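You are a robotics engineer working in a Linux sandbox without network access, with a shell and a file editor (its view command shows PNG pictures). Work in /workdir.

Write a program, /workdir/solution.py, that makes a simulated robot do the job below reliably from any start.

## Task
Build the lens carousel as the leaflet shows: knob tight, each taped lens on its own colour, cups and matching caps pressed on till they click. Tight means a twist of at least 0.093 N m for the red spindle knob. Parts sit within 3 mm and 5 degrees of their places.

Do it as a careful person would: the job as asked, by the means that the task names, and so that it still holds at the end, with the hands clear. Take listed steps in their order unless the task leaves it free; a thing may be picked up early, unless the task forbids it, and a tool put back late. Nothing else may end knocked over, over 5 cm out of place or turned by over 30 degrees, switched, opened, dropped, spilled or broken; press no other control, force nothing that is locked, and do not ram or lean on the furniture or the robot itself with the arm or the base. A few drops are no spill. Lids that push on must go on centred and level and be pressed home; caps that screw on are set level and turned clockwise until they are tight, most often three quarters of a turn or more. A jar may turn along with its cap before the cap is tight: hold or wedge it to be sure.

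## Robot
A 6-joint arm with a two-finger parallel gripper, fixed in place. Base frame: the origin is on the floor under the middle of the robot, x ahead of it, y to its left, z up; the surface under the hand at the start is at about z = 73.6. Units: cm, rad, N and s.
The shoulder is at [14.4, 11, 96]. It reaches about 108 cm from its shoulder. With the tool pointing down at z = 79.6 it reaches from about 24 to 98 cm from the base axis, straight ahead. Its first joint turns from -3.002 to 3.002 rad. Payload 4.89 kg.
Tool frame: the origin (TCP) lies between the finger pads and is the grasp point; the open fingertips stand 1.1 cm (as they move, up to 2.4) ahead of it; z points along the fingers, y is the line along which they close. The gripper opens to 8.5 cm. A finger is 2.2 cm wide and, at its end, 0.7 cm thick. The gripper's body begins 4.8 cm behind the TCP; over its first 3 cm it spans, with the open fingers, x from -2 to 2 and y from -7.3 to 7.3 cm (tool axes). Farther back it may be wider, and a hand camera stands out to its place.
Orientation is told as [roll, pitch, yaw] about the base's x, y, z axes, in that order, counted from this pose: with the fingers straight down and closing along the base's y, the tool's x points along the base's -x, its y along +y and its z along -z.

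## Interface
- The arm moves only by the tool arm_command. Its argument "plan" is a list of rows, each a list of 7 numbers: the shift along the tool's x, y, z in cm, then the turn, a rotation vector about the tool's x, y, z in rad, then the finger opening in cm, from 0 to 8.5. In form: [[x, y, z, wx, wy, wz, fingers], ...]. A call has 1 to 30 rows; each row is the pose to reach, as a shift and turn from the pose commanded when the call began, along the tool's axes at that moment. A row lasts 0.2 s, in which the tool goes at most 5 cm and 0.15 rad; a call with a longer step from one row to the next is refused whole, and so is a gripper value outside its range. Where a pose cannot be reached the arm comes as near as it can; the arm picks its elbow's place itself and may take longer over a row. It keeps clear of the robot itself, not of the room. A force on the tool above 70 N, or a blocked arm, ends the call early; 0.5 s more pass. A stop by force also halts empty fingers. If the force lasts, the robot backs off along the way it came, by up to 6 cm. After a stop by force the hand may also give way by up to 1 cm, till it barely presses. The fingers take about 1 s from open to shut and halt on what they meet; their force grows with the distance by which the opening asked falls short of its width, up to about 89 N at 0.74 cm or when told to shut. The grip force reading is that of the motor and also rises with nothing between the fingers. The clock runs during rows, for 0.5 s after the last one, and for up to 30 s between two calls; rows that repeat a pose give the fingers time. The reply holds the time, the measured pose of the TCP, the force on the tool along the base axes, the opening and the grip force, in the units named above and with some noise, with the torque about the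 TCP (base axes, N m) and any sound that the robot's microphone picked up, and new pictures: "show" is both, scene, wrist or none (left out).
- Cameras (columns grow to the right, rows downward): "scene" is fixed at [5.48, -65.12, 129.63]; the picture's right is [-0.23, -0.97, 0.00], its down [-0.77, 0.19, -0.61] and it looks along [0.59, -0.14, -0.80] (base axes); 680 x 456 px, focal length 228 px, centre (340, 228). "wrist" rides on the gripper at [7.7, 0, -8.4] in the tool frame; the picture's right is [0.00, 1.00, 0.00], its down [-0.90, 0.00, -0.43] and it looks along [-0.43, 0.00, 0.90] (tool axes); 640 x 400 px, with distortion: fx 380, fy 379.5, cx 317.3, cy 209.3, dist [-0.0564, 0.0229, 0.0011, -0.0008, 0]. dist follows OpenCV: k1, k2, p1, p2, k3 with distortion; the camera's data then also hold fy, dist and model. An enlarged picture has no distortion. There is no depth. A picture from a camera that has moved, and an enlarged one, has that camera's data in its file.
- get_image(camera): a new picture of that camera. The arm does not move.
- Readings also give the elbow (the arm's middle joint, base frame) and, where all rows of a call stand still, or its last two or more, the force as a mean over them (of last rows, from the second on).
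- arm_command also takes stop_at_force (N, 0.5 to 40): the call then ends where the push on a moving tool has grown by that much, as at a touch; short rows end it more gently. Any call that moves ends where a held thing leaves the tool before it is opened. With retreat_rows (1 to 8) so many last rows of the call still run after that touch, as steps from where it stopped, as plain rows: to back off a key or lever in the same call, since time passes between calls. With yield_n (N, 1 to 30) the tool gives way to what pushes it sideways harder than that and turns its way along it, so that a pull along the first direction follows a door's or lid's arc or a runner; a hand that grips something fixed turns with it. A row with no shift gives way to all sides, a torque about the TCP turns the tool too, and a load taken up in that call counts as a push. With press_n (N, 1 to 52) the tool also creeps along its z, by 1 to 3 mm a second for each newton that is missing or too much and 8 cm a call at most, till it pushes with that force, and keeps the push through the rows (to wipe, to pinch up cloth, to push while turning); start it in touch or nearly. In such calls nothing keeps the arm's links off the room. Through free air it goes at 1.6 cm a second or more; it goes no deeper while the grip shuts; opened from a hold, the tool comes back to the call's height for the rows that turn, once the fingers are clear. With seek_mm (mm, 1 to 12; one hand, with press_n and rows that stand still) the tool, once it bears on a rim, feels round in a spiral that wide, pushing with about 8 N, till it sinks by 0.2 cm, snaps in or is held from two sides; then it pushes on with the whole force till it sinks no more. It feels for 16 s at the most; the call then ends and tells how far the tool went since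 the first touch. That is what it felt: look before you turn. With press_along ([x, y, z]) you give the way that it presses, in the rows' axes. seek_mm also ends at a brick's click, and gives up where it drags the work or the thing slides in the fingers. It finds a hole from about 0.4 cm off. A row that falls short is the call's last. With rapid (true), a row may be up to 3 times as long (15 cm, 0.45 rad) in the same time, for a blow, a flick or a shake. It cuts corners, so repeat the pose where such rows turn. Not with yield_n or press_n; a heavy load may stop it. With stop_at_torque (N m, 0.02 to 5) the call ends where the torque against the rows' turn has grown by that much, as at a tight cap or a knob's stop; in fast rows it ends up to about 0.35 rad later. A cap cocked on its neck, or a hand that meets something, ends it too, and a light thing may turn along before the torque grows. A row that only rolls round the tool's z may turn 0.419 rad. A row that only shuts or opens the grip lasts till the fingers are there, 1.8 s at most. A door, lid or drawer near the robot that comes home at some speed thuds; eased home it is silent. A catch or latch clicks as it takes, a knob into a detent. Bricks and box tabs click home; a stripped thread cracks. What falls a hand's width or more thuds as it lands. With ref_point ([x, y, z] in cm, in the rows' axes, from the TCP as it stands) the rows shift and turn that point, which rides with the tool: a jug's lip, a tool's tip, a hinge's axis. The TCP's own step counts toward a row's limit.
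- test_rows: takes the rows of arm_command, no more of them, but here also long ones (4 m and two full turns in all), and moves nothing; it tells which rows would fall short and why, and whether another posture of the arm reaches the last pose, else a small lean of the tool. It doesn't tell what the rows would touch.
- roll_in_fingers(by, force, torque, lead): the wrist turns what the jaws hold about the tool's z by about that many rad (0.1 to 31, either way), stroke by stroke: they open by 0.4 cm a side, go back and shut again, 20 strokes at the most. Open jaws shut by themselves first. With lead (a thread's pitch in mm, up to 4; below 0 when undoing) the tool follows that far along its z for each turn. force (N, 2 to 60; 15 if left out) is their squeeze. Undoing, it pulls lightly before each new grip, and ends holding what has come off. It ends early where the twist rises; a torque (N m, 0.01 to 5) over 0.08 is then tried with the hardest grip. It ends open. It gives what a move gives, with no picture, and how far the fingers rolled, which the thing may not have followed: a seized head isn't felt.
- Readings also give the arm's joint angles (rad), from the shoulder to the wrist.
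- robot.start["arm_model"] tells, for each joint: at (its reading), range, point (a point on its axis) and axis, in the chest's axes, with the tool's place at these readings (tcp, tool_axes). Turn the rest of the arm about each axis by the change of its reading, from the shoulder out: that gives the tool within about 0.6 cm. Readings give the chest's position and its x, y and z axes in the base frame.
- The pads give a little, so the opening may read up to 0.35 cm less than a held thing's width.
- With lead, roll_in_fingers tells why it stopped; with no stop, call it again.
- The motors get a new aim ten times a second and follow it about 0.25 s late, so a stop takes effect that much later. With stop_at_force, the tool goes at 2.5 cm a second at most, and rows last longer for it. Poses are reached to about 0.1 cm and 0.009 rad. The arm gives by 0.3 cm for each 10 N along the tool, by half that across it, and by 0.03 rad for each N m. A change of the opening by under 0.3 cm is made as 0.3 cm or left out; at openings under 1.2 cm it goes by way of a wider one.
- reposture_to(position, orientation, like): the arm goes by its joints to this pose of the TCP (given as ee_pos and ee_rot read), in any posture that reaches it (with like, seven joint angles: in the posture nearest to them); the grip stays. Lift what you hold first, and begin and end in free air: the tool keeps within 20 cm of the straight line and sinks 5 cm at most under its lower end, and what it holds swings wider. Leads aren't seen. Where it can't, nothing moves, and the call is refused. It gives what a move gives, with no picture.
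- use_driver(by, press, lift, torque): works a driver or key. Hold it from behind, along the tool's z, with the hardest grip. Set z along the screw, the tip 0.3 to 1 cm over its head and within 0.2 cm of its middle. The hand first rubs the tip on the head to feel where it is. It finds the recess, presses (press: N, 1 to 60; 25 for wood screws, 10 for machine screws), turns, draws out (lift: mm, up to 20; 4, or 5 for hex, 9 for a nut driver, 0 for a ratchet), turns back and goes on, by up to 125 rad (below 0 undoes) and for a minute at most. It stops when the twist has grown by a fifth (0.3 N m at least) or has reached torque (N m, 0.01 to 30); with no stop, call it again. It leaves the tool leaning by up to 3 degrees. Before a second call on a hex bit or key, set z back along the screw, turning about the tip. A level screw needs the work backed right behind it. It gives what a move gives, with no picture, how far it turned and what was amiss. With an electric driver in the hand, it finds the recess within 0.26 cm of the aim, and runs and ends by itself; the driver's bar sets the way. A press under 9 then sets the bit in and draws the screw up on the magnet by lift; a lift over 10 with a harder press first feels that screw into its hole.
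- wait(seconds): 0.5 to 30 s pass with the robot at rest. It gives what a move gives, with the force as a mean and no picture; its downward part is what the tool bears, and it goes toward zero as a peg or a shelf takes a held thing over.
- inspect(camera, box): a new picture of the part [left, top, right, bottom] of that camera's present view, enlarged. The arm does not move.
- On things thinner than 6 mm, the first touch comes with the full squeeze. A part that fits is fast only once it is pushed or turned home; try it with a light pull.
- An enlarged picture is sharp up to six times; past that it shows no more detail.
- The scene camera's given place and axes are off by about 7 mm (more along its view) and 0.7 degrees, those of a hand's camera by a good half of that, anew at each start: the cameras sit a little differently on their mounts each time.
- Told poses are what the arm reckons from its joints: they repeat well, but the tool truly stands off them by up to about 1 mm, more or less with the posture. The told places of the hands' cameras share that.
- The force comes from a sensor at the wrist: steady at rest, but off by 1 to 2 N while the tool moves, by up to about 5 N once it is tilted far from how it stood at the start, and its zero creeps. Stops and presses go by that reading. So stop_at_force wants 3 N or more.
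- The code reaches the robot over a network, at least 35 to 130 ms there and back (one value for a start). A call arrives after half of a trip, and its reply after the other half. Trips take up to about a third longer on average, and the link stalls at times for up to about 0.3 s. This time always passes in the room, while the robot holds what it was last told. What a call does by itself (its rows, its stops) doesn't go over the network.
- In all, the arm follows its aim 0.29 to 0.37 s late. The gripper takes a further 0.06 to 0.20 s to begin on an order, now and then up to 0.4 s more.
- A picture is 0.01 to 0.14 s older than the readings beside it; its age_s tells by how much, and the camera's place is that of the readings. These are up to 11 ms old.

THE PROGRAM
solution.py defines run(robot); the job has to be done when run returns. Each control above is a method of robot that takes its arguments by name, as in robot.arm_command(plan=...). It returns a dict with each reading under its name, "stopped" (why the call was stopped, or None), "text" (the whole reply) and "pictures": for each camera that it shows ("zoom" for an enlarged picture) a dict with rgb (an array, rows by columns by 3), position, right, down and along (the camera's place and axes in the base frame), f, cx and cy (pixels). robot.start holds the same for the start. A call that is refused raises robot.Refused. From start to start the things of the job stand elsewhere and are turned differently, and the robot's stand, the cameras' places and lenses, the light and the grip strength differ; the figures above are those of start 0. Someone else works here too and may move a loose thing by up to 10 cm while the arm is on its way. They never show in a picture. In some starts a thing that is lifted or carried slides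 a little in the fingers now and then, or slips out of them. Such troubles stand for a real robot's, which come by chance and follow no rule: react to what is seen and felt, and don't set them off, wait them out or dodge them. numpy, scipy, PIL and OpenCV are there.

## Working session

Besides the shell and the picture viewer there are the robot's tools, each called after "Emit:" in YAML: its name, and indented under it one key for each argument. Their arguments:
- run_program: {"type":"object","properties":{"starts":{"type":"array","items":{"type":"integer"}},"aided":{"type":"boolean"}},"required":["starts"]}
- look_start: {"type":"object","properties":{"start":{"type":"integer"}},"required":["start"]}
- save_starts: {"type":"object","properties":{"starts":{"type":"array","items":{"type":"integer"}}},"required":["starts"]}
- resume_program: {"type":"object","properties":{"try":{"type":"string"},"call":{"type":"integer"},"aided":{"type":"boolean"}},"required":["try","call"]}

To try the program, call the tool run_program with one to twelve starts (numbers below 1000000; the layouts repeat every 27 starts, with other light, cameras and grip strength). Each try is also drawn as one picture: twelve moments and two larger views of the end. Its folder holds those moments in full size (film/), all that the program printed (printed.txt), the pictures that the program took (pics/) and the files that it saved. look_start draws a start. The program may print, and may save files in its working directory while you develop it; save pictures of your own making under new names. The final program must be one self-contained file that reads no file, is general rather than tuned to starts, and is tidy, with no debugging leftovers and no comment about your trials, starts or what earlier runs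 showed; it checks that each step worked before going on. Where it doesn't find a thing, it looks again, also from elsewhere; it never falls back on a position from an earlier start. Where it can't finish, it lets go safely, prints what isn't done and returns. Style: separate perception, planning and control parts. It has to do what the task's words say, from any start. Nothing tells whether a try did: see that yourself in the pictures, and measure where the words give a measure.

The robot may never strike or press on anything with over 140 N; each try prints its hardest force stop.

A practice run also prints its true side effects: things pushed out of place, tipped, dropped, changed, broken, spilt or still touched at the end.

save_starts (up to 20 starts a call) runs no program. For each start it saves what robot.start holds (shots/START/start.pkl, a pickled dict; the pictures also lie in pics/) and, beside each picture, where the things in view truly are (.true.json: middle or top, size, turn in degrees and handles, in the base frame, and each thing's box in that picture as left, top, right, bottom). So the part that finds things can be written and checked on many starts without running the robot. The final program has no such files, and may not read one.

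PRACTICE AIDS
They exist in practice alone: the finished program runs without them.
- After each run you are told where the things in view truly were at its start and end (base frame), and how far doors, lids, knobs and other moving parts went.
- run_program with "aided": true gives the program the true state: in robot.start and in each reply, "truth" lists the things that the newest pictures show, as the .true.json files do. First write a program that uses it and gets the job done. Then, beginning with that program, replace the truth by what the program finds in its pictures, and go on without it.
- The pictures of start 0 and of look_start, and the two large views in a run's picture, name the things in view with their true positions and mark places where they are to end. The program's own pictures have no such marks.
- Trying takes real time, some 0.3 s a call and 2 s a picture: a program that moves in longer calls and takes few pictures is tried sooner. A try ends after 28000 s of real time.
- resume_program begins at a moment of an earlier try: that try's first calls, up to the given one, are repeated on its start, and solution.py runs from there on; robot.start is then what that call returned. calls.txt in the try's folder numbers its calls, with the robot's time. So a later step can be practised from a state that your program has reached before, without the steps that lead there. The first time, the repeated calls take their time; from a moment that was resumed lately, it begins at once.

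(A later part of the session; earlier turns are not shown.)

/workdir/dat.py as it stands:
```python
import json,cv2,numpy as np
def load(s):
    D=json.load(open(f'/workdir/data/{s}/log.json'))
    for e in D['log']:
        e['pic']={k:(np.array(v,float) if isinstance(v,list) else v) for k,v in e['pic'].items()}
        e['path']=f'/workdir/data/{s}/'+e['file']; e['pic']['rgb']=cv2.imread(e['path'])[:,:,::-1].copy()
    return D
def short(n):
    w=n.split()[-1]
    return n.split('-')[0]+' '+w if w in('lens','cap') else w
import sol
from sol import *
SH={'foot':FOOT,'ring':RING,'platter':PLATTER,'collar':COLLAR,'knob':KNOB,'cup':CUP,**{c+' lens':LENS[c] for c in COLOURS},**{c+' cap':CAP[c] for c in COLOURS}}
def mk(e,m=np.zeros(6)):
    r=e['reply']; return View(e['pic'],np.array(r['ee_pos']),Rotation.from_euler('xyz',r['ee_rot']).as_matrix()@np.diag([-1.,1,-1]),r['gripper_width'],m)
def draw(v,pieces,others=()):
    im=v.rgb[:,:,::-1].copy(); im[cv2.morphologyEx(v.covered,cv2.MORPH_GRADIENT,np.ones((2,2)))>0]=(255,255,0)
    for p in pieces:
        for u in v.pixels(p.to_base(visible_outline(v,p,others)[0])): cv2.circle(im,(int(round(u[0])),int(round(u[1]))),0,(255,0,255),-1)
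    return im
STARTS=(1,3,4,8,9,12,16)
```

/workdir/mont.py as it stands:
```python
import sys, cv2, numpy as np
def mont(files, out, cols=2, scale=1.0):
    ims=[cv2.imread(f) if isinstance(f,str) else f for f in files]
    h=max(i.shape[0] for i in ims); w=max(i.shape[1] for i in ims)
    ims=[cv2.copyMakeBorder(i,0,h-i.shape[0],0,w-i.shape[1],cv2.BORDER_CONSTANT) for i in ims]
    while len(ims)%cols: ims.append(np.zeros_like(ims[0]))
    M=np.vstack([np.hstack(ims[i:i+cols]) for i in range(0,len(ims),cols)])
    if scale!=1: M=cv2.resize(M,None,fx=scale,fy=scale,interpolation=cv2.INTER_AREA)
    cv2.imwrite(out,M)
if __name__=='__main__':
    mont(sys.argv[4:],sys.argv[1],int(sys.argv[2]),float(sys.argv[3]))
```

View /workdir/runs/024_start0/film.png

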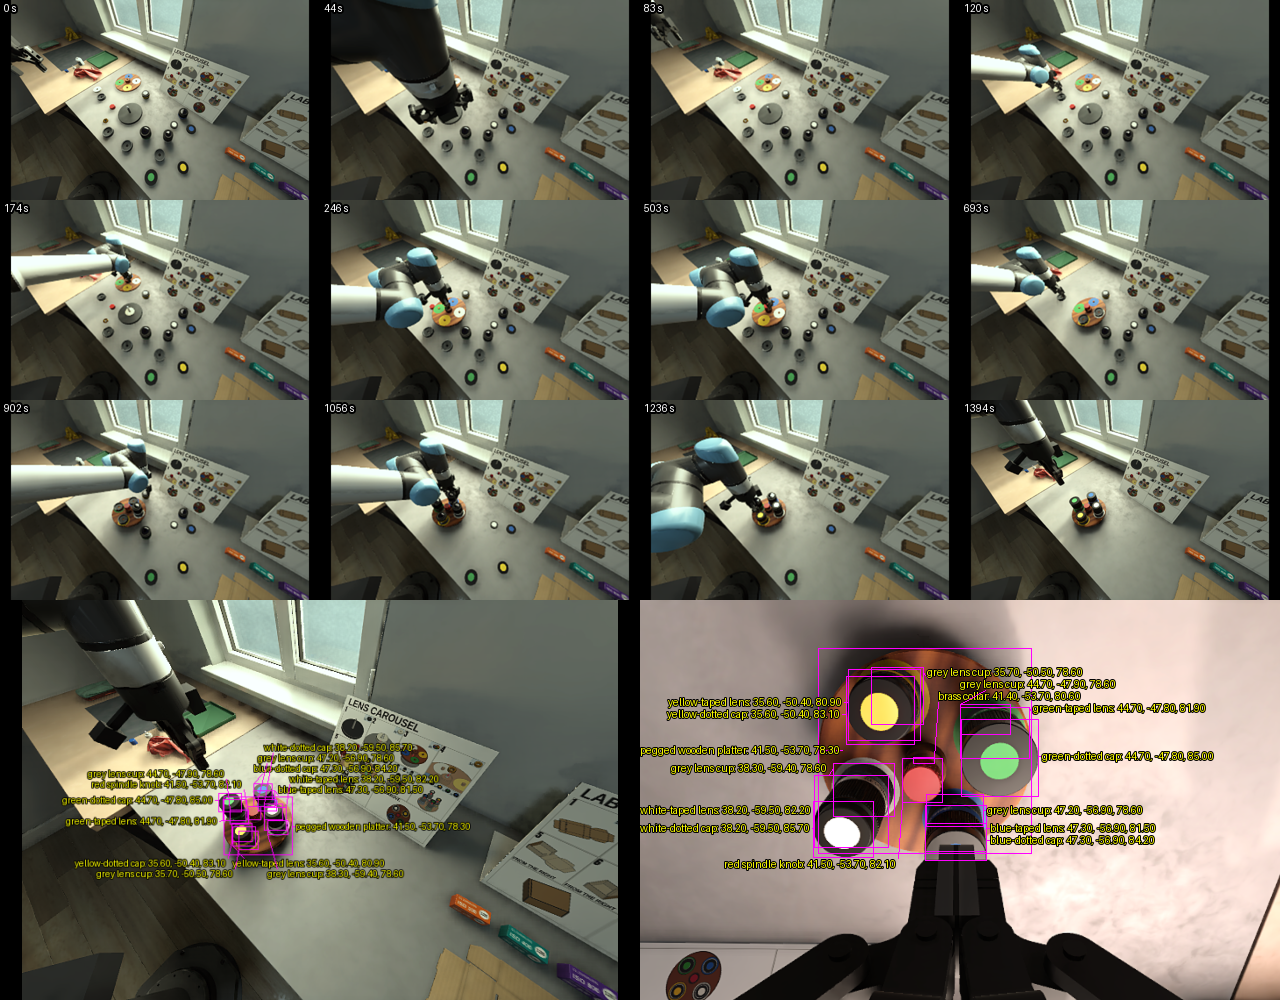

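Emit:
run_program:
  starts: [3,4,6,8,16,18,17,12]

```text
start 3: the program ran to its end; ended at 1446 s after 853 calls; force stops 0; side effects: none; picture: runs/025_start3/film.png
truly, at the start (base frame, cm): iron carousel foot middle [54.2, -42.6, 77.4], turned -129.0 degrees; nylon glide ring middle [63.8, 0.3, 73.8], turned -49.0 degrees; pegged wooden platter middle [78.6, -25.5, 75.1], turned -48.0 degrees; brass collar middle [54.5, -28.1, 73.6], turned 87.0 degrees; blue-taped lens middle [33.6, -47.2, 76.1], turned 2.0 degrees; green-taped lens middle [38.4, -59.7, 76.5], turned -28.0 degrees; yellow-taped lens middle [66.4, -48.4, 75.6], turned 62.0 degrees; white-taped lens middle [25.3, -81.2, 76.9], turned -123.0 degrees; red spindle knob middle [67.3, -36.6, 74.2], turned -54.0 degrees; grey lens cup middle [48.3, -22.3, 74.3], turned -53.0 degrees; blue-dotted cap middle [30.2, -66.9, 73.8], turned 168.0 degrees; grey lens cup middle [35.8, -37.0, 74.3], turned -68.0 degrees; green-dotted cap middle [24.9, -52.1, 73.8], turned -37.0 degrees; grey lens cup middle [53.5, -62.0, 74.3], turned -25.0 degrees; yellow-dotted cap middle [17.4, -69.5, 73.8], turned 90.0 degrees; grey lens cup middle [45.1, -51.8, 74.3], turned -92.0 degrees
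truly, at the end (base frame, cm): pegged wooden platter middle [54.2, -42.5, 77.9], turned -69.0 degrees; brass collar middle [54.2, -42.5, 80.2], turned 100.0 degrees; blue-taped lens middle [48.2, -39.8, 81.1], turned 53.0 degrees; green-taped lens middle [51.5, -48.6, 81.5], turned -22.0 degrees; yellow-taped lens middle [60.2, -45.3, 80.6], turned 60.0 degrees; white-taped lens middle [57.0, -36.5, 81.9], turned -84.0 degrees; red spindle knob middle [54.2, -42.5, 81.7], turned -114.0 degrees; grey lens cup middle [51.5, -48.6, 78.3], turned -84.0 degrees; blue-dotted cap middle [48.2, -39.8, 83.9], turned -165.0 degrees; grey lens cup middle [56.9, -36.5, 78.3], turned -70.0 degrees; green-dotted cap middle [51.5, -48.6, 84.7], turned -5.0 degrees; grey lens cup middle [60.2, -45.3, 78.3], turned -12.0 degrees; yellow-dotted cap middle [60.2, -45.3, 82.8], turned 131.0 degrees; grey lens cup middle [48.2, -39.8, 78.3], turned -56.0 degrees; white-dotted cap middle [57.0, -36.5, 85.4], turned -78.0 degrees; leaflet middle [65.3, -76.2, 86.5], turned -123.0 degrees
The carousel is built.

start 4: the program ran to its end; ended at 1385 s after 802 calls; force stops 0; side effects: none; picture: runs/025_start4/film.png
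truly, at the start (base frame, cm): iron carousel foot middle [58.5, -51.1, 78.0], turned 48.0 degrees; nylon glide ring middle [66.2, -10.1, 74.4], turned -75.0 degrees; pegged wooden platter middle [75.1, -32.2, 75.7], turned 79.0 degrees; brass collar middle [53.3, -15.6, 74.2], turned -54.0 degrees; blue-taped lens middle [35.0, -46.9, 76.7], turned -115.0 degrees; green-taped lens middle [13.6, -64.0, 77.1], turned 128.0 degrees; yellow-taped lens middle [36.8, -57.5, 76.1], turned -51.0 degrees; white-taped lens middle [45.9, -67.1, 77.4], turned 20.0 degrees; red spindle knob middle [40.9, -36.2, 74.8], turned 151.0 degrees; grey lens cup middle [48.6, -20.3, 74.8], turned 42.0 degrees; blue-dotted cap middle [20.2, -73.7, 74.4], turned -69.0 degrees; grey lens cup middle [53.4, -35.4, 74.8], turned 131.0 degrees; green-dotted cap middle [13.9, -48.3, 74.4], turned -133.0 degrees; grey lens cup middle [45.0, -43.7, 74.8], turned 161.0 degrees; yellow-dotted cap middle [24.8, -40.2, 74.4], turned 116.0 degrees; grey lens cup middle [33.2, -65.6, 74.8], turned 99.0 degrees
truly, at the end (base frame, cm): pegged wooden platter middle [58.5, -51.1, 78.5], turned 58.0 degrees; brass collar middle [58.5, -51.1, 80.8], turned -117.0 degrees; blue-taped lens middle [59.9, -57.6, 81.7], turned -113.0 degrees; green-taped lens middle [65.0, -49.7, 82.1], turned -171.0 degrees; yellow-taped lens middle [57.0, -44.7, 81.2], turned -58.0 degrees; white-taped lens middle [52.0, -52.5, 82.5], turned 29.0 degrees; red spindle knob middle [58.5, -51.1, 82.3], turned 162.0 degrees; grey lens cup middle [59.9, -57.5, 78.9], turned 25.0 degrees; blue-dotted cap middle [59.9, -57.6, 84.4], turned -38.0 degrees; grey lens cup middle [57.0, -44.7, 78.9], turned 125.0 degrees; green-dotted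 cap middle [65.0, -49.7, 85.2], turned -83.0 degrees; grey lens cup middle [52.0, -52.5, 78.9], turned 177.0 degrees; yellow-dotted cap middle [57.0, -44.7, 83.3], turned 139.0 degrees; grey lens cup middle [64.9, -49.7, 78.9], turned 145.0 degrees; white-dotted cap middle [52.0, -52.5, 85.9], turned -31.0 degrees
The carousel is built.

start 6: the program ran to its end; ended at 1536 s after 879 calls; force stops 0; side effects: none; picture: runs/025_start6/film.png
truly, at the start (base frame, cm): iron carousel foot middle [75.9, -45.2, 78.0], turned -125.0 degrees; nylon glide ring middle [67.0, -10.6, 74.4], turned -161.0 degrees; pegged wooden platter middle [82.2, -21.6, 75.7], turned -123.0 degrees; brass collar middle [69.7, -31.3, 74.2], turned -71.0 degrees; blue-taped lens middle [32.3, -63.6, 76.7], turned 32.0 degrees; green-taped lens middle [47.1, -59.4, 77.1], turned 73.0 degrees; yellow-taped lens middle [51.0, -68.0, 76.2], turned 49.0 degrees; white-taped lens middle [62.9, -55.6, 77.5], turned -2.0 degrees; red spindle knob middle [59.5, -30.4, 74.8], turned -35.0 degrees; grey lens cup middle [37.5, -51.3, 74.9], turned -77.0 degrees; blue-dotted cap middle [46.6, -77.2, 74.4], turned -36.0 degrees; grey lens cup middle [46.9, -34.3, 74.9], turned 169.0 degrees; green-dotted cap middle [41.1, -83.6, 74.4], turned -23.0 degrees; grey lens cup middle [63.0, -38.7, 74.9], turned 49.0 degrees; yellow-dotted cap middle [58.8, -71.1, 74.4], turned 18.0 degrees; grey lens cup middle [50.2, -44.8, 74.9], turned -46.0 degrees
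truly, at the end (base frame, cm): pegged wooden platter middle [75.9, -45.2, 78.5], turned -144.0 degrees; brass collar middle [75.9, -45.2, 80.8], turned -82.0 degrees; blue-taped lens middle [77.0, -38.7, 81.7], turned 15.0 degrees; green-taped lens middle [69.4, -44.2, 82.1], turned 92.0 degrees; yellow-taped lens middle [74.8, -51.8, 81.2], turned 34.0 degrees; white-taped lens middle [82.4, -46.3, 82.5], turned 15.0 degrees; red spindle knob middle [75.9, -45.2, 82.3], turned -45.0 degrees; grey lens cup middle [77.0, -38.7, 78.9], turned -65.0 degrees; blue-dotted cap middle [77.0, -38.7, 84.4], turned -2.0 degrees; grey lens cup middle [69.4, -44.1, 78.9], turned -168.0 degrees; green-dotted cap middle [69.4, -44.2, 85.2], turned 9.0 degrees; grey lens cup middle [82.4, -46.3, 78.9], turned 54.0 degrees; yellow-dotted cap middle [74.8, -51.8, 83.3], turned 23.0 degrees; grey lens cup middle [74.8, -51.7, 78.9], turned -54.0 degrees; white-dotted cap middle [82.4, -46.3, 85.9], turned 171.0 degrees
Trying again: the cup is not where it was.
Trying again: the white-taped lens slipped out of the fingers.
The carousel is built.

start 8: the program ran to its end; ended at 1359 s after 758 calls; force stops 0; side effects: none; picture: runs/025_start8/film.png
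truly, at the start (base frame, cm): iron carousel foot middle [48.1, -60.6, 78.9], turned 125.0 degrees; nylon glide ring middle [67.0, -30.3, 75.3], turned 59.0 degrees; pegged wooden platter middle [70.8, -55.5, 76.6], turned -146.0 degrees; brass collar middle [35.2, -55.4, 75.1], turned 136.0 degrees; blue-taped lens middle [4.3, -68.6, 77.6], turned -53.0 degrees; green-taped lens middle [19.9, -95.8, 78.0], turned -37.0 degrees; yellow-taped lens middle [39.1, -72.9, 77.1], turned -95.0 degrees; white-taped lens middle [29.3, -86.4, 78.4], turned -9.0 degrees; red spindle knob middle [62.1, -42.7, 75.7], turned -9.0 degrees; grey lens cup middle [52.5, -38.1, 75.8], turned 149.0 degrees; blue-dotted cap middle [14.1, -85.3, 75.3], turned 11.0 degrees; grey lens cup middle [43.1, -41.2, 75.8], turned 71.0 degrees; green-dotted cap middle [17.9, -70.1, 75.3], turned -147.0 degrees; grey lens cup middle [28.3, -65.6, 75.8], turned -2.0 degrees; yellow-dotted cap middle [23.4, -77.3, 75.3], turned -73.0 degrees; grey lens cup middle [21.1, -55.8, 75.8], turned 57.0 degrees
truly, at the end (base frame, cm): pegged wooden platter middle [48.1, -60.6, 79.4], turned -166.0 degrees; brass collar middle [48.1, -60.6, 81.7], turned 101.0 degrees; blue-taped lens middle [51.4, -54.9, 82.7], turned -65.0 degrees; green-taped lens middle [42.4, -57.3, 83.1], turned -22.0 degrees; yellow-taped lens middle [44.7, -66.3, 82.1], turned -125.0 degrees; white-taped lens middle [53.8, -64.0, 83.4], turned 13.0 degrees; red spindle knob middle [48.1, -60.6, 83.2], turned -28.0 degrees; grey lens cup middle [42.4, -57.2, 79.8], turned 128.0 degrees; blue-dotted cap middle [51.4, -54.9, 85.4], turned 44.0 degrees; grey lens cup middle [53.7, -64.0, 79.8], turned 74.0 degrees; green-dotted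 cap middle [42.4, -57.3, 86.2], turned -123.0 degrees; grey lens cup middle [44.7, -66.3, 79.8], turned -2.0 degrees; yellow-dotted cap middle [44.7, -66.3, 84.3], turned -56.0 degrees; grey lens cup middle [51.5, -55.0, 79.8], turned 66.0 degrees; white-dotted cap middle [53.8, -64.0, 86.9], turned -174.0 degrees
The carousel is built.

start 16: the program ran to its end; ended at 1438 s after 835 calls; force stops 0; side effects: none; picture: runs/025_start16/film.png
truly, at the start (base frame, cm): iron carousel foot middle [60.1, -51.5, 77.2], turned -133.0 degrees; nylon glide ring middle [71.8, -21.3, 73.6], turned -175.0 degrees; pegged wooden platter middle [82.4, -37.1, 74.9], turned 154.0 degrees; brass collar middle [64.9, -25.5, 73.4], turned 144.0 degrees; blue-taped lens middle [72.9, -59.7, 75.9], turned 105.0 degrees; green-taped lens middle [26.5, -72.2, 76.3], turned -140.0 degrees; yellow-taped lens middle [65.9, -72.1, 75.3], turned 138.0 degrees; white-taped lens middle [45.4, -76.7, 76.6], turned -4.0 degrees; red spindle knob middle [58.1, -20.8, 74.0], turned 146.0 degrees; grey lens cup middle [56.2, -29.4, 74.0], turned -41.0 degrees; blue-dotted cap middle [53.4, -66.0, 73.6], turned 105.0 degrees; grey lens cup middle [46.4, -40.1, 74.0], turned 40.0 degrees; green-dotted cap middle [33.5, -57.6, 73.6], turned -156.0 degrees; grey lens cup middle [41.1, -49.3, 74.0], turned 103.0 degrees; yellow-dotted cap middle [43.9, -95.6, 73.6], turned 121.0 degrees; grey lens cup middle [32.2, -79.2, 74.0], turned -64.0 degrees
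truly, at the end (base frame, cm): pegged wooden platter middle [60.0, -51.4, 77.7], turned 123.0 degrees; brass collar middle [59.9, -51.4, 80.0], turned 110.0 degrees; blue-taped lens middle [66.4, -52.9, 80.9], turned 141.0 degrees; green-taped lens middle [61.3, -44.9, 81.3], turned -115.0 degrees; yellow-taped lens middle [53.4, -50.0, 80.4], turned 133.0 degrees; white-taped lens middle [58.5, -57.8, 81.7], turned 11.0 degrees; red spindle knob middle [60.0, -51.5, 81.5], turned 117.0 degrees; grey lens cup middle [61.4, -45.0, 78.1], turned -67.0 degrees; blue-dotted cap middle [66.4, -52.9, 83.6], turned 136.0 degrees; grey lens cup middle [58.5, -57.9, 78.1], turned 35.0 degrees; green-dotted cap middle [61.3, -44.9, 84.4], turned -130.0 degrees; grey lens cup middle [53.5, -50.0, 78.1], turned 109.0 degrees; yellow-dotted cap middle [53.4, -50.0, 82.5], turned -67.0 degrees; grey lens cup middle [66.4, -52.9, 78.1], turned -34.0 degrees; white-dotted cap middle [58.5, -57.8, 85.1], turned 30.0 degrees
The carousel is built.

start 18: the program ran to its end; ended at 664 s after 396 calls; force stops 0; side effects: none; picture: runs/025_start18/film.png
truly, at the start (base frame, cm): iron carousel foot middle [44.4, -59.9, 78.8], turned -146.0 degrees; nylon glide ring middle [63.2, -27.7, 75.2], turned 32.0 degrees; pegged wooden platter middle [70.7, -47.0, 76.5], turned -160.0 degrees; brass collar middle [49.6, -46.5, 75.0], turned -100.0 degrees; blue-taped lens middle [9.9, -60.5, 77.5], turned -168.0 degrees; green-taped lens middle [27.7, -88.9, 77.9], turned 78.0 degrees; yellow-taped lens middle [39.2, -78.9, 77.0], turned 17.0 degrees; white-taped lens middle [50.3, -72.0, 78.3], turned -85.0 degrees; red spindle knob middle [56.8, -65.1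, 75.6], turned -138.0 degrees; grey lens cup middle [50.5, -36.4, 75.7], turned 71.0 degrees; blue-dotted cap middle [16.6, -82.8, 75.2], turned 73.0 degrees; grey lens cup middle [39.3, -48.4, 75.7], turned -51.0 degrees; green-dotted cap middle [12.3, -74.4, 75.2], turned -75.0 degrees; grey lens cup middle [21.4, -53.4, 75.7], turned 29.0 degrees; yellow-dotted cap middle [0.7, -67.5, 75.2], turned -96.0 degrees; grey lens cup middle [23.7, -70.9, 75.7], turned -143.0 degrees
truly, at the end (base frame, cm): iron carousel foot middle [44.4, -59.9, 78.8], turned -146.0 degrees; pegged wooden platter middle [44.4, -59.9, 79.3], turned 179.0 degrees; brass collar middle [44.4, -59.8, 81.6], turned -75.0 degrees; blue-taped lens middle [9.9, -60.5, 77.5], turned -168.0 degrees; green-taped lens middle [27.7, -88.9, 77.9], turned 78.0 degrees; yellow-taped lens middle [39.2, -78.9, 77.0], turned 17.0 degrees; white-taped lens middle [25.7, -61.5, 78.3], turned -108.0 degrees; red spindle knob middle [58.2, -46.5, 75.6], turned -156.0 degrees; grey lens cup middle [50.5, -36.4, 75.7], turned 71.0 degrees; blue-dotted cap middle [16.6, -82.8, 75.2], turned 73.0 degrees; grey lens cup middle [63.1, -29.0, 75.7], turned -23.0 degrees; green-dotted cap middle [12.3, -74.4, 75.2], turned -75.0 degrees; grey lens cup middle [21.4, -53.4, 75.7], turned 29.0 degrees; yellow-dotted cap middle [0.7, -67.5, 75.2], turned -96.0 degrees; grey lens cup middle [23.7, -70.9, 75.7], turned -143.0 degrees; white-dotted cap middle [30.0, -51.8, 75.2], turned 47.0 degrees
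Trying again: the knob is not where it was.
Trying again: the knob is not where it was.
Trying again: the knob is not where it was.
Trying again: the knob is not where it was.
Trying again: the knob is not where it was.
Trying again: the knob is not where it was.
Trying again: the knob is not where it was.
Stopped, as the knob is not where it was. Not done: knob, cup, cup, cup, cup, white-taped lens, yellow-taped lens, green-taped lens, blue-taped lens, white-dotted cap, yellow-dotted cap, green-dotted cap, blue-dotted cap.

start 17: the program ran to its end; ended at 1262 s after 687 calls; force stops 0; side effects: none; picture: runs/025_start17/film.png
truly, at the start (base frame, cm): iron carousel foot middle [68.4, -47.2, 78.7], turned -44.0 degrees; nylon glide ring middle [59.9, -8.0, 75.1], turned 11.0 degrees; pegged wooden platter middle [77.7, -16.6, 76.4], turned -48.0 degrees; brass collar middle [63.9, -29.2, 74.9], turned 159.0 degrees; blue-taped lens middle [50.5, -32.2, 77.4], turned 13.0 degrees; green-taped lens middle [36.1, -78.6, 77.8], turned -3.0 degrees; yellow-taped lens middle [42.7, -58.4, 76.9], turned 49.0 degrees; white-taped lens middle [56.5, -68.0, 78.2], turned 159.0 degrees; red spindle knob middle [56.2, -25.9, 75.5], turned -165.0 degrees; grey lens cup middle [54.1, -16.9, 75.6], turned 32.0 degrees; blue-dotted cap middle [47.2, -73.4, 75.1], turned 86.0 degrees; grey lens cup middle [59.2, -38.3, 75.6], turned 48.0 degrees; green-dotted cap middle [43.4, -45.1, 75.1], turned 75.0 degrees; grey lens cup middle [55.4, -53.6, 75.6], turned 89.0 degrees; yellow-dotted cap middle [29.4, -60.1, 75.1], turned -145.0 degrees; grey lens cup middle [27.2, -49.0, 75.6], turned -163.0 degrees
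truly, at the end (base frame, cm): pegged wooden platter middle [68.4, -47.2, 79.2], turned -75.0 degrees; brass collar middle [68.4, -47.2, 81.5], turned 146.0 degrees; blue-taped lens middle [62.7, -43.9, 82.4], turned 29.0 degrees; green-taped lens middle [65.1, -53.0, 82.8], turned 7.0 degrees; yellow-taped lens middle [74.2, -50.5, 81.9], turned 70.0 degrees; white-taped lens middle [71.7, -41.5, 83.2], turned 153.0 degrees; red spindle knob middle [68.4, -47.2, 83.0], turned -124.0 degrees; grey lens cup middle [65.1, -52.9, 79.6], turned -9.0 degrees; blue-dotted cap middle [62.7, -43.9, 85.2], turned 109.0 degrees; grey lens cup middle [74.1, -50.5, 79.6], turned 48.0 degrees; green-dotted cap middle [65.1, -53.0, 86.0], turned 84.0 degrees; grey lens cup middle [71.7, -41.5, 79.6], turned 5.0 degrees; yellow-dotted cap middle [74.2, -50.5, 84.1], turned -113.0 degrees; grey lens cup middle [62.7, -43.9, 79.6], turned -126.0 degrees; white-dotted cap middle [71.7, -41.5, 86.7], turned 174.0 degrees
The carousel is built.

start 12: the program ran to its end; ended at 1423 s after 846 calls; force stops 0; side effects: none; picture: runs/025_start12/film.png
truly, at the start (base frame, cm): iron carousel foot middle [64.7, -57.8, 79.0], turned -145.0 degrees; nylon glide ring middle [72.7, -19.5, 75.4], turned -67.0 degrees; pegged wooden platter middle [79.0, -38.5, 76.7], turned 153.0 degrees; brass collar middle [63.2, -28.1, 75.2], turned -155.0 degrees; blue-taped lens middle [50.2, -68.3, 77.7], turned -85.0 degrees; green-taped lens middle [31.6, -60.8, 78.1], turned -139.0 degrees; yellow-taped lens middle [43.2, -58.4, 77.2], turned -115.0 degrees; white-taped lens middle [38.8, -80.3, 78.5], turned 117.0 degrees; red spindle knob middle [61.7, -17.0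, 75.8], turned 68.0 degrees; grey lens cup middle [55.7, -24.1, 75.9], turned 63.0 degrees; blue-dotted cap middle [31.6, -75.1, 75.4], turned 108.0 degrees; grey lens cup middle [49.0, -41.6, 75.9], turned -146.0 degrees; green-dotted cap middle [21.1, -67.9, 75.4], turned 72.0 degrees; grey lens cup middle [38.6, -48.3, 75.9], turned 48.0 degrees; yellow-dotted cap middle [58.4, -46.2, 75.4], turned 137.0 degrees; grey lens cup middle [25.0, -54.2, 75.9], turned -155.0 degrees
truly, at the end (base frame, cm): pegged wooden platter middle [64.6, -57.7, 79.5], turned 131.0 degrees; blue-taped lens middle [71.3, -58.2, 82.7], turned -26.0 degrees; green-taped lens middle [65.1, -51.1, 83.1], turned -113.0 degrees; yellow-taped lens middle [58.0, -57.2, 82.2], turned -96.0 degrees; white-taped lens middle [64.2, -64.3, 83.5], turned 136.0 degrees; red spindle knob middle [64.7, -57.7, 83.3], turned 38.0 degrees; grey lens cup middle [65.1, -51.1, 79.9], turned 57.0 degrees; blue-dotted cap middle [71.3, -58.2, 85.4], turned 138.0 degrees; grey lens cup middle [64.2, -64.3, 79.9], turned -153.0 degrees; green-dotted cap middle [65.1, -51.1, 86.2], turned 109.0 degrees; grey lens cup middle [58.0, -57.3, 79.9], turned 70.0 degrees; yellow-dotted cap middle [58.0, -57.2, 84.3], turned 120.0 degrees; grey lens cup middle [71.2, -58.2, 79.9], turned -118.0 degrees; white-dotted cap middle [64.2, -64.3, 86.9], turned -111.0 degrees
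The carousel is built.
```

```bash
cd /workdir && cut -c1-200 runs/025_start18/log.txt | grep -v "same/slid" | tail -70
```

```text
hold [0.02 -0.03 -0.01] -0.00 0.50 5.08 @v017
fix glide ring [44.38 -59.86 76.27] [0.02 -0.01 0.00] 0.78 0.92 @v018
fix platter [70.70 -47.01 74.67] [0.01 0.09 0.00] 0.70 1.00 @v019
fix platter [70.69 -47.01 74.67] [-0.01 -0.01 0.00] 0.77 1.00 @v020
grasp [70.69 -46.91 78.61] -0.79 0 [12.47 -0.80 -0.01] False
hold [0.01 0.01 0.07] -0.00 0.69 3.96 @v021
carry [44.36 -59.82 88.28] -1.16 -0.00 [19.58 -1.19 -0.03]
hold [-0.02 -0.05 0.00] 0.00 0.72 3.96 @v022
hold [0.01 0.03 -0.00] -0.00 0.69 3.96 @v023
seat glide ring [-0.32 -0.32 0.00] 0.00 0.00 @v024
down [-0.02 -0.03 -0.04] [-0.27 -0.60 0.37] False
fix platter [44.38 -59.92 77.47] [-0.00 -0.06 0.00] 0.71 1.00 @v025
== fit collar 333.20 call 220
fix platter [44.39 -59.93 77.47] [0.01 -0.01 0.00] 0.71 1.00 @v026
fix collar [49.61 -46.50 74.67] [-0.00 0.02 0.00] 0.69 0.98 @v027
fix collar [49.59 -46.49 74.67] [-0.01 0.00 0.00] 0.64 0.69 @v028
grasp [49.60 -46.44 77.30] -1.60 0 [29.08 -1.03 0.57] False
hold [-0.05 -0.03 0.08] 0.03 0.61 2.77 @v029
carry [44.34 -59.76 86.98] -1.16 0.03 [20.80 -1.19 -0.03]
hold [-0.01 0.00 -0.00] -0.00 0.55 2.77 @v030
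seat platter [0.00 0.00 0.00] 0.67 0.47 @v031
down [-0.02 -0.02 -0.05] [0.50 -0.69 0.17] False
fix collar [44.35 -59.86 81.27] [-0.04 0.07 0.00] 0.61 0.96 @v032
== fit knob 375.40 call 248
fix collar [44.35 -59.86 81.27] [0.00 -0.00 0.00] 0.64 0.98 @v033
fix knob [56.74 -65.12 74.67] [0.00 0.08 0.00] 0.67 1.00 @v034
fix knob [56.75 -65.13 74.67] [0.01 -0.01 0.00] 0.55 0.11 @v035
PRINT Trying again: the knob is not where it was.
locate knob [56.80 -65.20 75.78] [-0.05 0.06 1.00] 0.68 @v036
fix collar [44.35 -59.86 81.27] [0.00 -0.01 0.00] 0.62 0.97 @v037
fix knob [56.76 -65.13 74.67] [-0.04 0.07 0.00] 0.67 1.00 @v038
fix knob [56.73 -65.12 74.67] [-0.03 0.01 0.00] 0.54 0.14 @v039
PRINT Trying again: the knob is not where it was.
locate knob [56.74 -65.15 75.81] [-0.00 -0.01 1.00] 0.68 @v040
fix collar [44.36 -59.87 81.27] [0.00 -0.01 0.00] 0.61 0.98 @v041
fix knob [56.76 -65.13 74.67] [0.02 0.02 0.00] 0.67 1.00 @v042
fix knob [56.73 -65.11 74.67] [-0.03 0.02 0.00] 0.55 0.13 @v043
PRINT Trying again: the knob is not where it was.
locate knob [56.83 -65.23 75.82] [-0.11 0.08 0.99] 0.68 @v044
shift aside knob
fix knob [56.97 -65.31 74.83] [0.02 0.01 0.00] 0.63 1.00 @v045
fix knob [56.77 -65.14 74.83] [-0.20 0.17 0.00] 0.43 0.19 @v046
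grasp [56.68 -65.07 77.44] -0.64 0.00 [9.90 -1.07 -0.43] False
hold [0.01 -0.00 0.14] 0.13 0.58 3.13 @v047
carry [58.16 -46.37 78.91] -0.94 -0.00 [22.71 -0.92 0.02]
hold [-0.01 -0.03 0.00] 0.00 0.50 3.13 @v048
fix collar [44.36 -59.88 81.27] [0.01 -0.00 0.00] 0.61 0.97 @v049
fix knob [58.18 -46.48 74.67] [0.02 0.01 0.00] 0.67 1.00 @v050
fix knob [58.15 -46.48 74.67] [-0.03 -0.01 0.00] 0.57 0.00 @v051
PRINT Trying again: the knob is not where it was.
locate knob [58.16 -46.49 75.76] [0.00 -0.01 1.00] 0.69 @v052
fix collar [44.36 -59.87 81.27] [-0.00 0.00 0.00] 0.63 0.99 @v053
fix knob [58.19 -46.47 74.67] [0.04 0.02 0.00] 0.68 1.00 @v054
fix knob [58.19 -46.50 74.67] [0.00 -0.03 0.00] 0.54 0.00 @v055
PRINT Trying again: the knob is not where it was.
locate knob [58.14 -46.50 75.74] [0.02 -0.04 1.00] 0.68 @v056
fix collar [44.33 -59.85 81.27] [-0.03 0.02 0.00] 0.63 0.98 @v057
fix knob [58.18 -46.48 74.67] [0.04 0.01 0.00] 0.68 1.00 @v058
fix knob [58.18 -46.48 74.67] [-0.00 0.00 0.00] 0.56 0.00 @v059
PRINT Trying again: the knob is not where it was.
locate knob [58.16 -46.51 75.75] [-0.01 0.01 1.00] 0.69 @v060
fix collar [44.37 -59.86 81.27] [0.03 -0.01 0.00] 0.64 0.99 @v061
fix knob [58.19 -46.48 74.67] [0.02 0.03 0.00] 0.68 1.00 @v062
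fix knob [58.17 -46.48 74.67] [-0.02 -0.00 0.00] 0.55 0.00 @v063
PRINT Trying again: the knob is not where it was.
locate knob [58.15 -46.51 75.81] [0.00 -0.02 1.00] 0.69 @v064
fix collar [44.35 -59.86 81.27] [-0.01 -0.00 0.00] 0.63 0.96 @v065
fix knob [58.16 -46.49 74.67] [0.01 0.02 0.00] 0.68 1.00 @v066
fix knob [58.15 -46.49 74.67] [-0.00 -0.00 0.00] 0.54 0.01 @v067
PRINT Stopped, as the knob is not where it was. Not done: knob, cup, cup, cup, cup, white-taped lens, yellow-taped lens, green-taped lens, blue-taped lens, white-dotted cap, yellow-dotted cap, green-d
```

```bash
cd /workdir && python3 mont.py tmp/m.png 4 0.7 runs/025_start18/v034.jpg runs/025_start18/v035.jpg runs/025_start18/v050.jpg runs/025_start18/v051.jpg; for r in runs/024* runs/025*; do echo $r; grep "^fix" $r/log.txt | awk '{p=$(NF-1); s=$(NF-2); if (p<0.55 || s<0.45) print}' | cut -c1-120 | head -12; done
```

```text
runs/024_start0
fix yellow-taped lens [35.76 -50.49 78.59] [-0.03 -0.08 0.00] 0.61 0.43 @v081
fix white-dotted cap [27.69 -78.28 73.59] [-0.03 0.00 0.00] 0.72 0.36 @v100
fix yellow-taped lens [35.74 -50.49 78.59] [-0.02 0.04 0.00] 0.60 0.40 @v107
runs/025_start12
fix cup [58.05 -57.65 78.76] [0.03 0.00 0.00] 0.66 0.27 @v053
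fix cup [58.06 -57.66 78.76] [0.00 -0.01 0.00] 0.63 0.28 @v054
fix white-taped lens [64.23 -64.42 79.76] [0.01 -0.03 0.00] 0.65 0.46 @v081
fix cup [57.98 -57.48 78.76] [-0.09 -0.07 0.00] 0.67 0.30 @v082
fix yellow-taped lens [57.98 -57.46 79.76] [-0.01 0.02 0.00] 0.61 0.53 @v088
fix blue-taped lens [71.26 -58.20 79.76] [0.06 -0.04 0.00] 0.63 0.41 @v105
fix white-taped lens [64.20 -64.40 79.76] [-0.09 0.01 0.00] 0.65 0.50 @v106
fix yellow-taped lens [58.02 -57.43 79.76] [-0.07 -0.05 0.00] 0.62 0.51 @v115
fix yellow-dotted cap [58.06 -57.47 83.66] [0.04 -0.05 0.00] 0.64 0.45 @v123
fix yellow-dotted cap [58.07 -57.47 83.66] [0.01 0.00 0.00] 0.65 0.44 @v124
fix blue-taped lens [71.25 -58.27 79.76] [0.01 -0.05 0.00] 0.61 0.47 @v135
runs/025_start16
fix cup [32.26 -79.22 72.97] [-0.00 -0.02 0.00] 0.44 1.00 @v061
runs/025_start17
fix yellow-taped lens [74.22 -50.50 79.49] [0.04 -0.05 0.00] 0.73 0.35 @v090
fix yellow-taped lens [74.21 -50.51 79.49] [0.01 0.01 0.00] 0.72 0.31 @v115
runs/025_start18
fix knob [56.75 -65.13 74.67] [0.01 -0.01 0.00] 0.55 0.11 @v035
fix knob [56.73 -65.12 74.67] [-0.03 0.01 0.00] 0.54 0.14 @v039
fix knob [56.73 -65.11 74.67] [-0.03 0.02 0.00] 0.55 0.13 @v043
fix knob [56.77 -65.14 74.83] [-0.20 0.17 0.00] 0.43 0.19 @v046
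fix knob [58.15 -46.48 74.67] [-0.03 -0.01 0.00] 0.57 0.00 @v051
fix knob [58.19 -46.50 74.67] [0.00 -0.03 0.00] 0.54 0.00 @v055
fix knob [58.18 -46.48 74.67] [-0.00 0.00 0.00] 0.56 0.00 @v059
fix knob [58.17 -46.48 74.67] [-0.02 -0.00 0.00] 0.55 0.00 @v063
fix knob [58.15 -46.49 74.67] [-0.00 -0.00 0.00] 0.54 0.01 @v067
runs/025_start3
fix yellow-taped lens [60.24 -45.12 78.22] [0.00 -0.02 0.00] 0.71 0.24 @v093
fix green-taped lens [51.60 -48.60 78.22] [0.04 -0.10 0.00] 0.70 0.44 @v100
fix white-dotted cap [43.87 -70.98 73.22] [-0.00 0.02 0.00] 0.79 0.37 @v110
fix yellow-taped lens [60.14 -45.19 78.22] [-0.16 -0.12 0.00] 0.72 0.23 @v118
fix green-taped lens [51.49 -48.53 78.22] [0.08 -0.11 0.00] 0.69 0.54 @v128
runs/025_start4
fix blue-taped lens [59.83 -57.71 78.78] [-0.19 -0.04 0.00] 0.62 0.47 @v130
runs/025_start6
fix knob [59.42 -30.38 73.81] [-0.03 -0.04 0.00] 0.71 0.38 @v025
fix cup [62.92 -38.65 73.81] [-0.08 0.07 0.00] 0.70 0.24 @v034
fix cup [62.93 -38.66 73.81] [0.01 -0.01 0.00] 0.70 0.31 @v035
fix cup [46.95 -33.55 73.81] [0.05 0.72 0.00] 0.00 1.00 @v053
fix white-taped lens [82.44 -46.19 78.81] [0.07 -0.07 0.00] 0.62 0.38 @v086
fix yellow-taped lens [74.89 -51.81 78.81] [0.02 -0.08 0.00] 0.68 0.37 @v094
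fix cup [76.79 -38.63 77.81] [-0.10 0.12 0.00] 0.73 0.39 @v103
fix white-taped lens [82.42 -46.20 78.81] [0.00 -0.03 0.00] 0.63 0.36 @v112
runs/025_start8
fix knob [62.13 -42.68 74.86] [0.01 -0.02 0.00] 0.61 0.35 @v025
fix yellow-taped lens [44.73 -66.37 79.86] [0.00 -0.04 0.00] 0.68 0.40 @v081
fix white-taped lens [53.82 -64.04 79.86] [-0.07 -0.06 0.00] 0.68 0.47 @v100
fix yellow-taped lens [44.71 -66.36 79.86] [-0.13 -0.01 0.00] 0.67 0.36 @v109
fix yellow-dotted cap [44.69 -66.39 83.76] [-0.02 -0.03 0.00] 0.79 0.42 @v116
```

View /workdir/tmp/m.png

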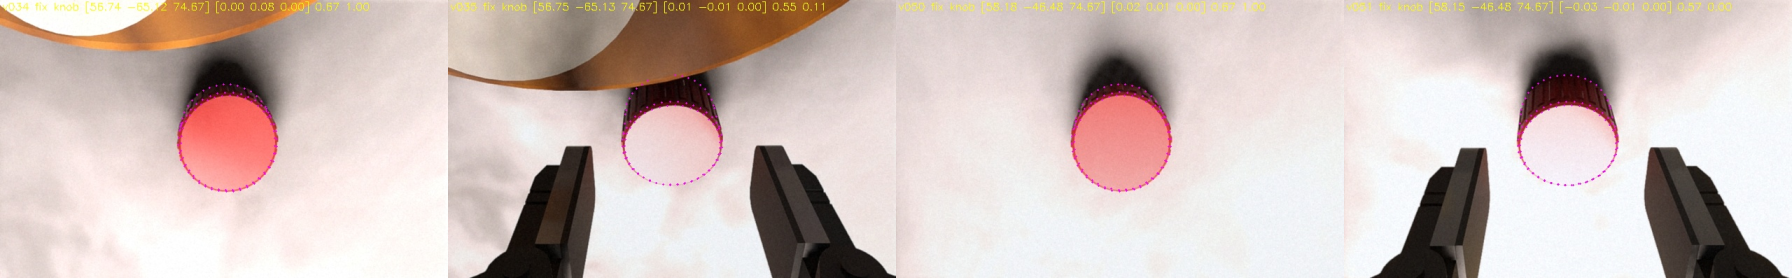

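```bash
cd /workdir && grep -v "same/slid" runs/025_start6/log.txt | cut -c1-170 | grep -B6 -A8 "Trying"; for r in runs/025*; do echo $r; grep "^twist\|^rolled\|^moved\|^shift\|^discs\|^carousel\|stop" $r/log.txt | cut -c1-170;  grep "^pressed" $r/log.txt | awk '{printf "%s/%s ", $8, $9}'; echo; grep "^seat" $r/log.txt | awk '{printf "%s/%s ", $(NF-2), $(NF-1)}'; echo; done
```

```text
fix cup [74.73 -51.73 77.81] [-0.01 0.02 0.00] 0.61 1.00 @v050
pressed [0.25 0.03 -0.19] 0 [-0.06 1.87 42.32] True
== fit cup 713.90 call 368
fix green disc [69.26 -44.09 77.81] [-0.15 -0.03 0.00] 0.74 1.00 @v051
fix cup [46.90 -34.27 73.81] [-0.08 0.11 0.00] 0.70 1.00 @v052
fix cup [46.95 -33.55 73.81] [0.05 0.72 0.00] 0.00 1.00 @v053
PRINT Trying again: the cup is not where it was.
moved cup [37.48 -51.39 73.81] [40.45 -41.09 73.81] 0.70
locate cup [37.49 -51.28 74.78] [-0.01 -0.03 1.00] 0.57 @v054
locate cup [37.46 -51.30 74.83] [-0.01 0.03 1.00] 0.60 @v055
fix green disc [69.31 -44.10 77.81] [0.05 -0.01 0.00] 0.74 1.00 @v056
fix cup [40.52 -41.04 73.81] [0.07 0.05 0.00] 0.70 1.00 @v057
fix cup [40.46 -41.05 73.81] [-0.06 -0.01 0.00] 0.60 0.96 @v058
grasp [40.49 -41.08 76.33] -1.19 0 [39.55 -1.13 0.06] False
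hold [0.05 -0.00 -0.06] 0.01 0.60 5.48 @v059
--
fix white-taped lens [62.88 -55.61 73.81] [-0.00 0.04 0.00] 0.66 0.95 @v076
fix white-taped lens [62.87 -55.63 73.81] [-0.02 -0.01 0.00] 0.57 0.99 @v077
grasp [62.89 -55.70 80.11] -0.93 0 [12.77 -0.94 -0.01] False
hold [0.05 -0.02 0.01] 0.01 0.58 5.08 @v078
carry [82.45 -46.17 87.42] -0.70 0.01 [2.04 -0.69 0.01]
  stop: stopped in row 7: the held thing left the tool; the commanded pose is now the measured one [66.66 -57.56 85.25] 4.28 None
PRINT Trying again: the white-taped lens slipped out of the fingers.
locate white-taped lens [65.41 -57.25 77.47] [-0.01 0.00 1.00] 0.49 @v079
fix cup [82.38 -46.13 77.81] [0.02 -0.01 0.00] 0.69 1.00 @v080
fix white-taped lens [65.39 -57.25 73.81] [-0.02 -0.00 0.00] 0.67 0.96 @v081
fix white-taped lens [65.38 -57.26 73.81] [-0.01 -0.00 0.00] 0.60 0.99 @v082
grasp [65.39 -57.26 80.11] -0.92 0 [9.82 -0.93 -0.01] False
hold [0.02 -0.05 -0.01] 0.00 0.61 5.08 @v083
carry [82.42 -46.09 87.40] -0.70 0.00 [2.00 -0.69 0.01]
hold [0.04 0.03 0.01] 0.00 0.67 5.08 @v084
runs/025_start12
shift aside yellow-dotted cap
rolled [64.64 -57.87 85.61] None 18.33 4.77
rolled [64.68 -57.87 85.45] None 15.71 4.77
rolled [64.68 -57.84 85.42] the twist at the wrist rose to the torque asked for 3.18 4.77
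twist 0.01 [0.00 0.11 0.13 0.14 0.13 0.13 0.20 0.60]
carousel [[64.70 -57.82 77.56] 0.37] @v036
discs 1.75 1.32 @v037
44.98]/True 41.97]/True 45.89]/True 44.18]/True 10.49]/True 15.82]/True 20.50]/True 23.81]/True 
0.65/0.29 0.00/0.00 0.67/0.41 0.55/0.40 0.88/0.26 0.84/0.26 0.76/0.26 0.87/0.25 0.61/0.35 0.59/0.36 0.57/0.27 0.55/0.33 0.67/0.40 0.66/0.37 0.64/0.36 0.64/0.37 
runs/025_start16
rolled [59.95 -51.51 83.61] None 18.33 4.76
rolled [59.93 -51.38 83.42] None 15.71 4.76
rolled [59.97 -51.45 83.40] the twist at the wrist rose to the torque asked for 3.60 4.71
twist 0.02 [0.00 0.08 0.06 0.26]
carousel [[60.06 -51.41 75.77] 0.51] @v032
discs 2.12 1.59 @v033
shift aside yellow-dotted cap
23.58]/True 20.07]/True 27.99]/True 26.51]/True 38.07]/True 40.84]/True 43.11]/True 33.56]/True 
0.63/0.29 0.00/0.00 0.55/0.39 0.65/0.38 0.90/0.25 0.85/0.26 0.84/0.26 0.86/0.26 0.65/0.36 0.63/0.41 0.55/0.30 0.53/0.33 0.56/0.48 0.65/0.35 0.61/0.34 0.52/0.35 
runs/025_start17
shift aside cup
rolled [68.41 -47.16 85.20] None 18.33 4.60
rolled [68.40 -47.17 84.95] None 15.71 4.60
rolled [68.45 -47.17 84.95] the twist at the wrist rose to the torque asked for 3.16 4.60
twist 0.01 [0.00 0.12 0.13 0.15 0.15 0.04 0.53]
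carousel [[68.49 -47.15 77.29] 0.37] @v036
discs 0.98 0.84 @v037
0.13]/True 8.97]/True 9.88]/True 4.92]/True 0.07]/True 1.17]/True 
0.77/0.28 0.00/0.00 0.70/0.39 0.48/0.34 0.88/0.26 0.81/0.25 0.86/0.25 0.86/0.26 0.59/0.35 0.57/0.36 0.67/0.27 0.64/0.33 0.63/0.39 0.65/0.34 0.66/0.31 0.61/0.34 
runs/025_start18
shift aside cup
moved knob [56.70 -65.19 74.67] [54.96 -63.38 74.67] 0.47
shift aside white-taped lens
moved knob [54.96 -63.38 74.67] [56.74 -65.20 74.67] 0.69
shift aside knob

0.68/0.32 0.00/0.00 0.67/0.47 
runs/025_start3
shift aside cup
shift aside yellow-taped lens
rolled [54.17 -42.48 84.12] None 18.33 4.77
rolled [54.23 -42.56 83.99] None 15.71 4.77
rolled [54.18 -42.43 84.07] the twist at the wrist rose to the torque asked for 3.28 4.74
twist 0.00 [0.00 0.17 0.17 0.18 0.43]
carousel [[54.21 -42.40 76.02] 0.34] @v040
discs 0.94 0.88 @v041
44.55]/True 42.23]/True 36.13]/True 32.63]/True 20.83]/True 12.33]/True 25.73]/True 22.39]/True 
0.73/0.29 0.00/0.00 0.69/0.41 0.61/0.36 0.86/0.26 0.81/0.26 0.85/0.26 0.81/0.26 0.58/0.36 0.63/0.37 0.69/0.25 0.56/0.32 0.62/0.38 0.68/0.37 0.67/0.35 0.64/0.34 
runs/025_start4
rolled [58.43 -51.09 84.39] None 18.33 4.76
rolled [58.49 -51.20 84.12] None 15.71 4.76
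rolled [58.47 -51.21 84.08] the twist at the wrist rose to the torque asked for 3.75 4.76
twist 0.01 [0.00 0.62]
carousel [[58.57 -51.25 76.58] 0.42] @v031
discs 1.50 1.16 @v032
12.24]/True 19.11]/True 20.26]/True 14.18]/True 14.25]/True 12.94]/True 18.03]/True 11.49]/True 
0.72/0.30 0.00/0.00 0.63/0.45 0.63/0.40 0.88/0.26 0.84/0.26 0.80/0.26 0.84/0.26 0.66/0.37 0.62/0.38 0.50/0.30 0.56/0.34 0.65/0.41 0.68/0.40 0.62/0.39 0.62/0.36 
runs/025_start6
rolled [75.87 -45.17 84.66] None 18.33 4.72
rolled [75.87 -45.16 84.41] None 15.71 4.72
rolled [75.89 -45.14 84.39] the twist at the wrist rose to the torque asked for 3.53 4.72
twist 0.02 [0.00 0.08 0.09 0.13 0.10 0.10 0.46]
carousel [[75.87 -45.15 76.61] 0.24] @v031
discs 1.75 1.32 @v032
moved cup [37.48 -51.39 73.81] [40.45 -41.09 73.81] 0.70
  stop: stopped in row 7: the held thing left the tool; the commanded pose is now the measured one [66.66 -57.56 85.25] 4.28 None
32.15]/True 42.32]/True 39.15]/True 39.28]/True 15.69]/True 22.16]/True 13.88]/True 27.22]/True 
0.70/0.30 0.00/0.00 0.66/0.44 0.57/0.40 0.88/0.26 0.84/0.26 0.79/0.25 0.81/0.26 0.53/0.35 0.59/0.34 0.56/0.29 0.66/0.33 0.57/0.44 0.65/0.37 0.62/0.35 0.66/0.36 
runs/025_start8
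rolled [48.11 -60.63 85.61] None 18.33 4.72
rolled [48.02 -60.66 85.34] None 15.71 4.72
rolled [48.11 -60.64 85.28] the twist at the wrist rose to the torque asked for 3.51 4.68
twist -0.02 [0.00 0.10 0.10 0.12 0.11 0.13 0.47]
carousel [[48.21 -60.72 77.66] 0.29] @v030
discs 0.66 0.60 @v031
42.77]/True 38.23]/True 43.03]/True 44.35]/True 0.29]/True -0.31]/True 0.16]/True 0.29]/True 
0.69/0.27 0.00/0.00 0.67/0.41 0.57/0.34 0.89/0.26 0.85/0.25 0.83/0.25 0.87/0.25 0.65/0.34 0.68/0.36 0.60/0.40 0.69/0.31 0.59/0.41 0.67/0.36 0.60/0.35 0.65/0.32 
```

```bash
cd /workdir && cat rv.py; ls runs/025_start8/pics | head -5; grep -n "inspect" runs/025_start8/calls.txt | sed -n 25,45p | cut -c1-160; grep "== fit cup" runs/025_start8/log.txt runs/025_start3/log.txt| head -8
```

```text
"""Loads the pictures of a run as Views."""
import json,glob,re,os,cv2,numpy as np
from sol import *
from dat import draw,SH
CAM=np.array([[0,1,0],[-0.9028,0,-0.4301],[-0.4301,0,0.9028]])
def mount(run):
    l=[x for x in open(f'/workdir/runs/{run}/log.txt') if x.startswith('cal')][-1]
    v=[float(x) for x in re.findall(r'-?\d+\.\d+',l)]
    return np.array(v[:3]+[x/1000 for x in v[3:6]]), v[8]
def names(run,kind='wrist'):
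    return sorted((os.path.basename(f)[:-4] for f in glob.glob(f'/workdir/runs/{run}/pics/*_{kind}.png')),key=lambda n:int(n.split('_')[0]))
def view(run,name,opening=8.5,m=None):
    p=json.load(open(f'/workdir/runs/{run}/pics/{name}.json'))
    p['rgb']=cv2.imread(f'/workdir/runs/{run}/pics/{name}.png')[:,:,::-1].copy()
    q=p
    if 'zoom' in name and 'tool' not in p:
        q=None
    if q is not None:
        A=np.array([p['right'],p['down'],p['along']]).T@CAM
        tcp=np.array(p['position'])-A@[7.7,0,-8.4]
    else:
        A=np.eye(3); tcp=np.array(p['position'])+[500,0,0]
    v=View(p,tcp,A,opening,mount(run)[0] if m is None else m)
    if q is None: v.covered[:]=0
    return v
000_scene.json
000_scene.png
000_wrist.json
000_wrist.png
018_wrist.json
149:149 217.5 s inspect
152:152 220.8 s inspect
155:155 226.5 s inspect
161:161 234.8 s inspect
163:163 239.8 s inspect
165:165 241.2 s inspect
174:174 256.0 s inspect
176:176 257.3 s inspect
179:179 260.4 s inspect
182:182 265.1 s inspect
188:188 274.7 s inspect
190:190 280.2 s inspect
192:192 281.6 s inspect
216:216 491.6 s inspect
219:219 494.3 s inspect
220:220 494.4 s inspect
221:221 494.5 s inspect
222:222 494.6 s inspect
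224:224 497.3 s inspect
227:227 500.5 s inspect
230:230 505.3 s inspect
runs/025_start8/log.txt:== fit cup 494.00 call 222
runs/025_start8/log.txt:== fit cup 577.40 call 277
runs/025_start8/log.txt:== fit cup 687.90 call 345
runs/025_start8/log.txt:== fit cup 785.10 call 408
runs/025_start3/log.txt:== fit cup 588.70 call 289
runs/025_start3/log.txt:== fit cup 666.50 call 343
runs/025_start3/log.txt:== fit cup 748.80 call 400
runs/025_start3/log.txt:== fit cup 821.40 call 451
```

```bash
cd /workdir && python3 - <<'E'
import cv2,numpy as np
rows=[]
for r,n in (('025_start8',218),('025_start3',285)):
    ims=[cv2.imread(f'runs/{r}/pics/{n}_wrist.png')]+[cv2.imread(f'runs/{r}/pics/{n+k}_zoom.png') for k in range(1,5)]+[cv2.imread(f'runs/{r}/pics/000_scene.png')[100:300,200:400]]
    rows.append(np.hstack([cv2.resize(i,(int(i.shape[1]*260/i.shape[0]),260)) for i in ims]))
w=min(r.shape[1] for r in rows)
cv2.imwrite('tmp/m.png',np.vstack([r[:,:w] for r in rows]))
E
```

```text
[ WARN:0@0.006] global loadsave.cpp:275 findDecoder imread_('runs/025_start8/pics/218_wrist.png'): can't open/read file: check file path/integrity
[ WARN:0@0.012] global loadsave.cpp:275 findDecoder imread_('runs/025_start8/pics/220_zoom.png'): can't open/read file: check file path/integrity
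[ WARN:0@0.018] global loadsave.cpp:275 findDecoder imread_('runs/025_start8/pics/222_zoom.png'): can't open/read file: check file path/integrity
Traceback (most recent call last):
  File "<stdin>", line 5, in <module>
AttributeError: 'NoneType' object has no attribute 'shape'
```

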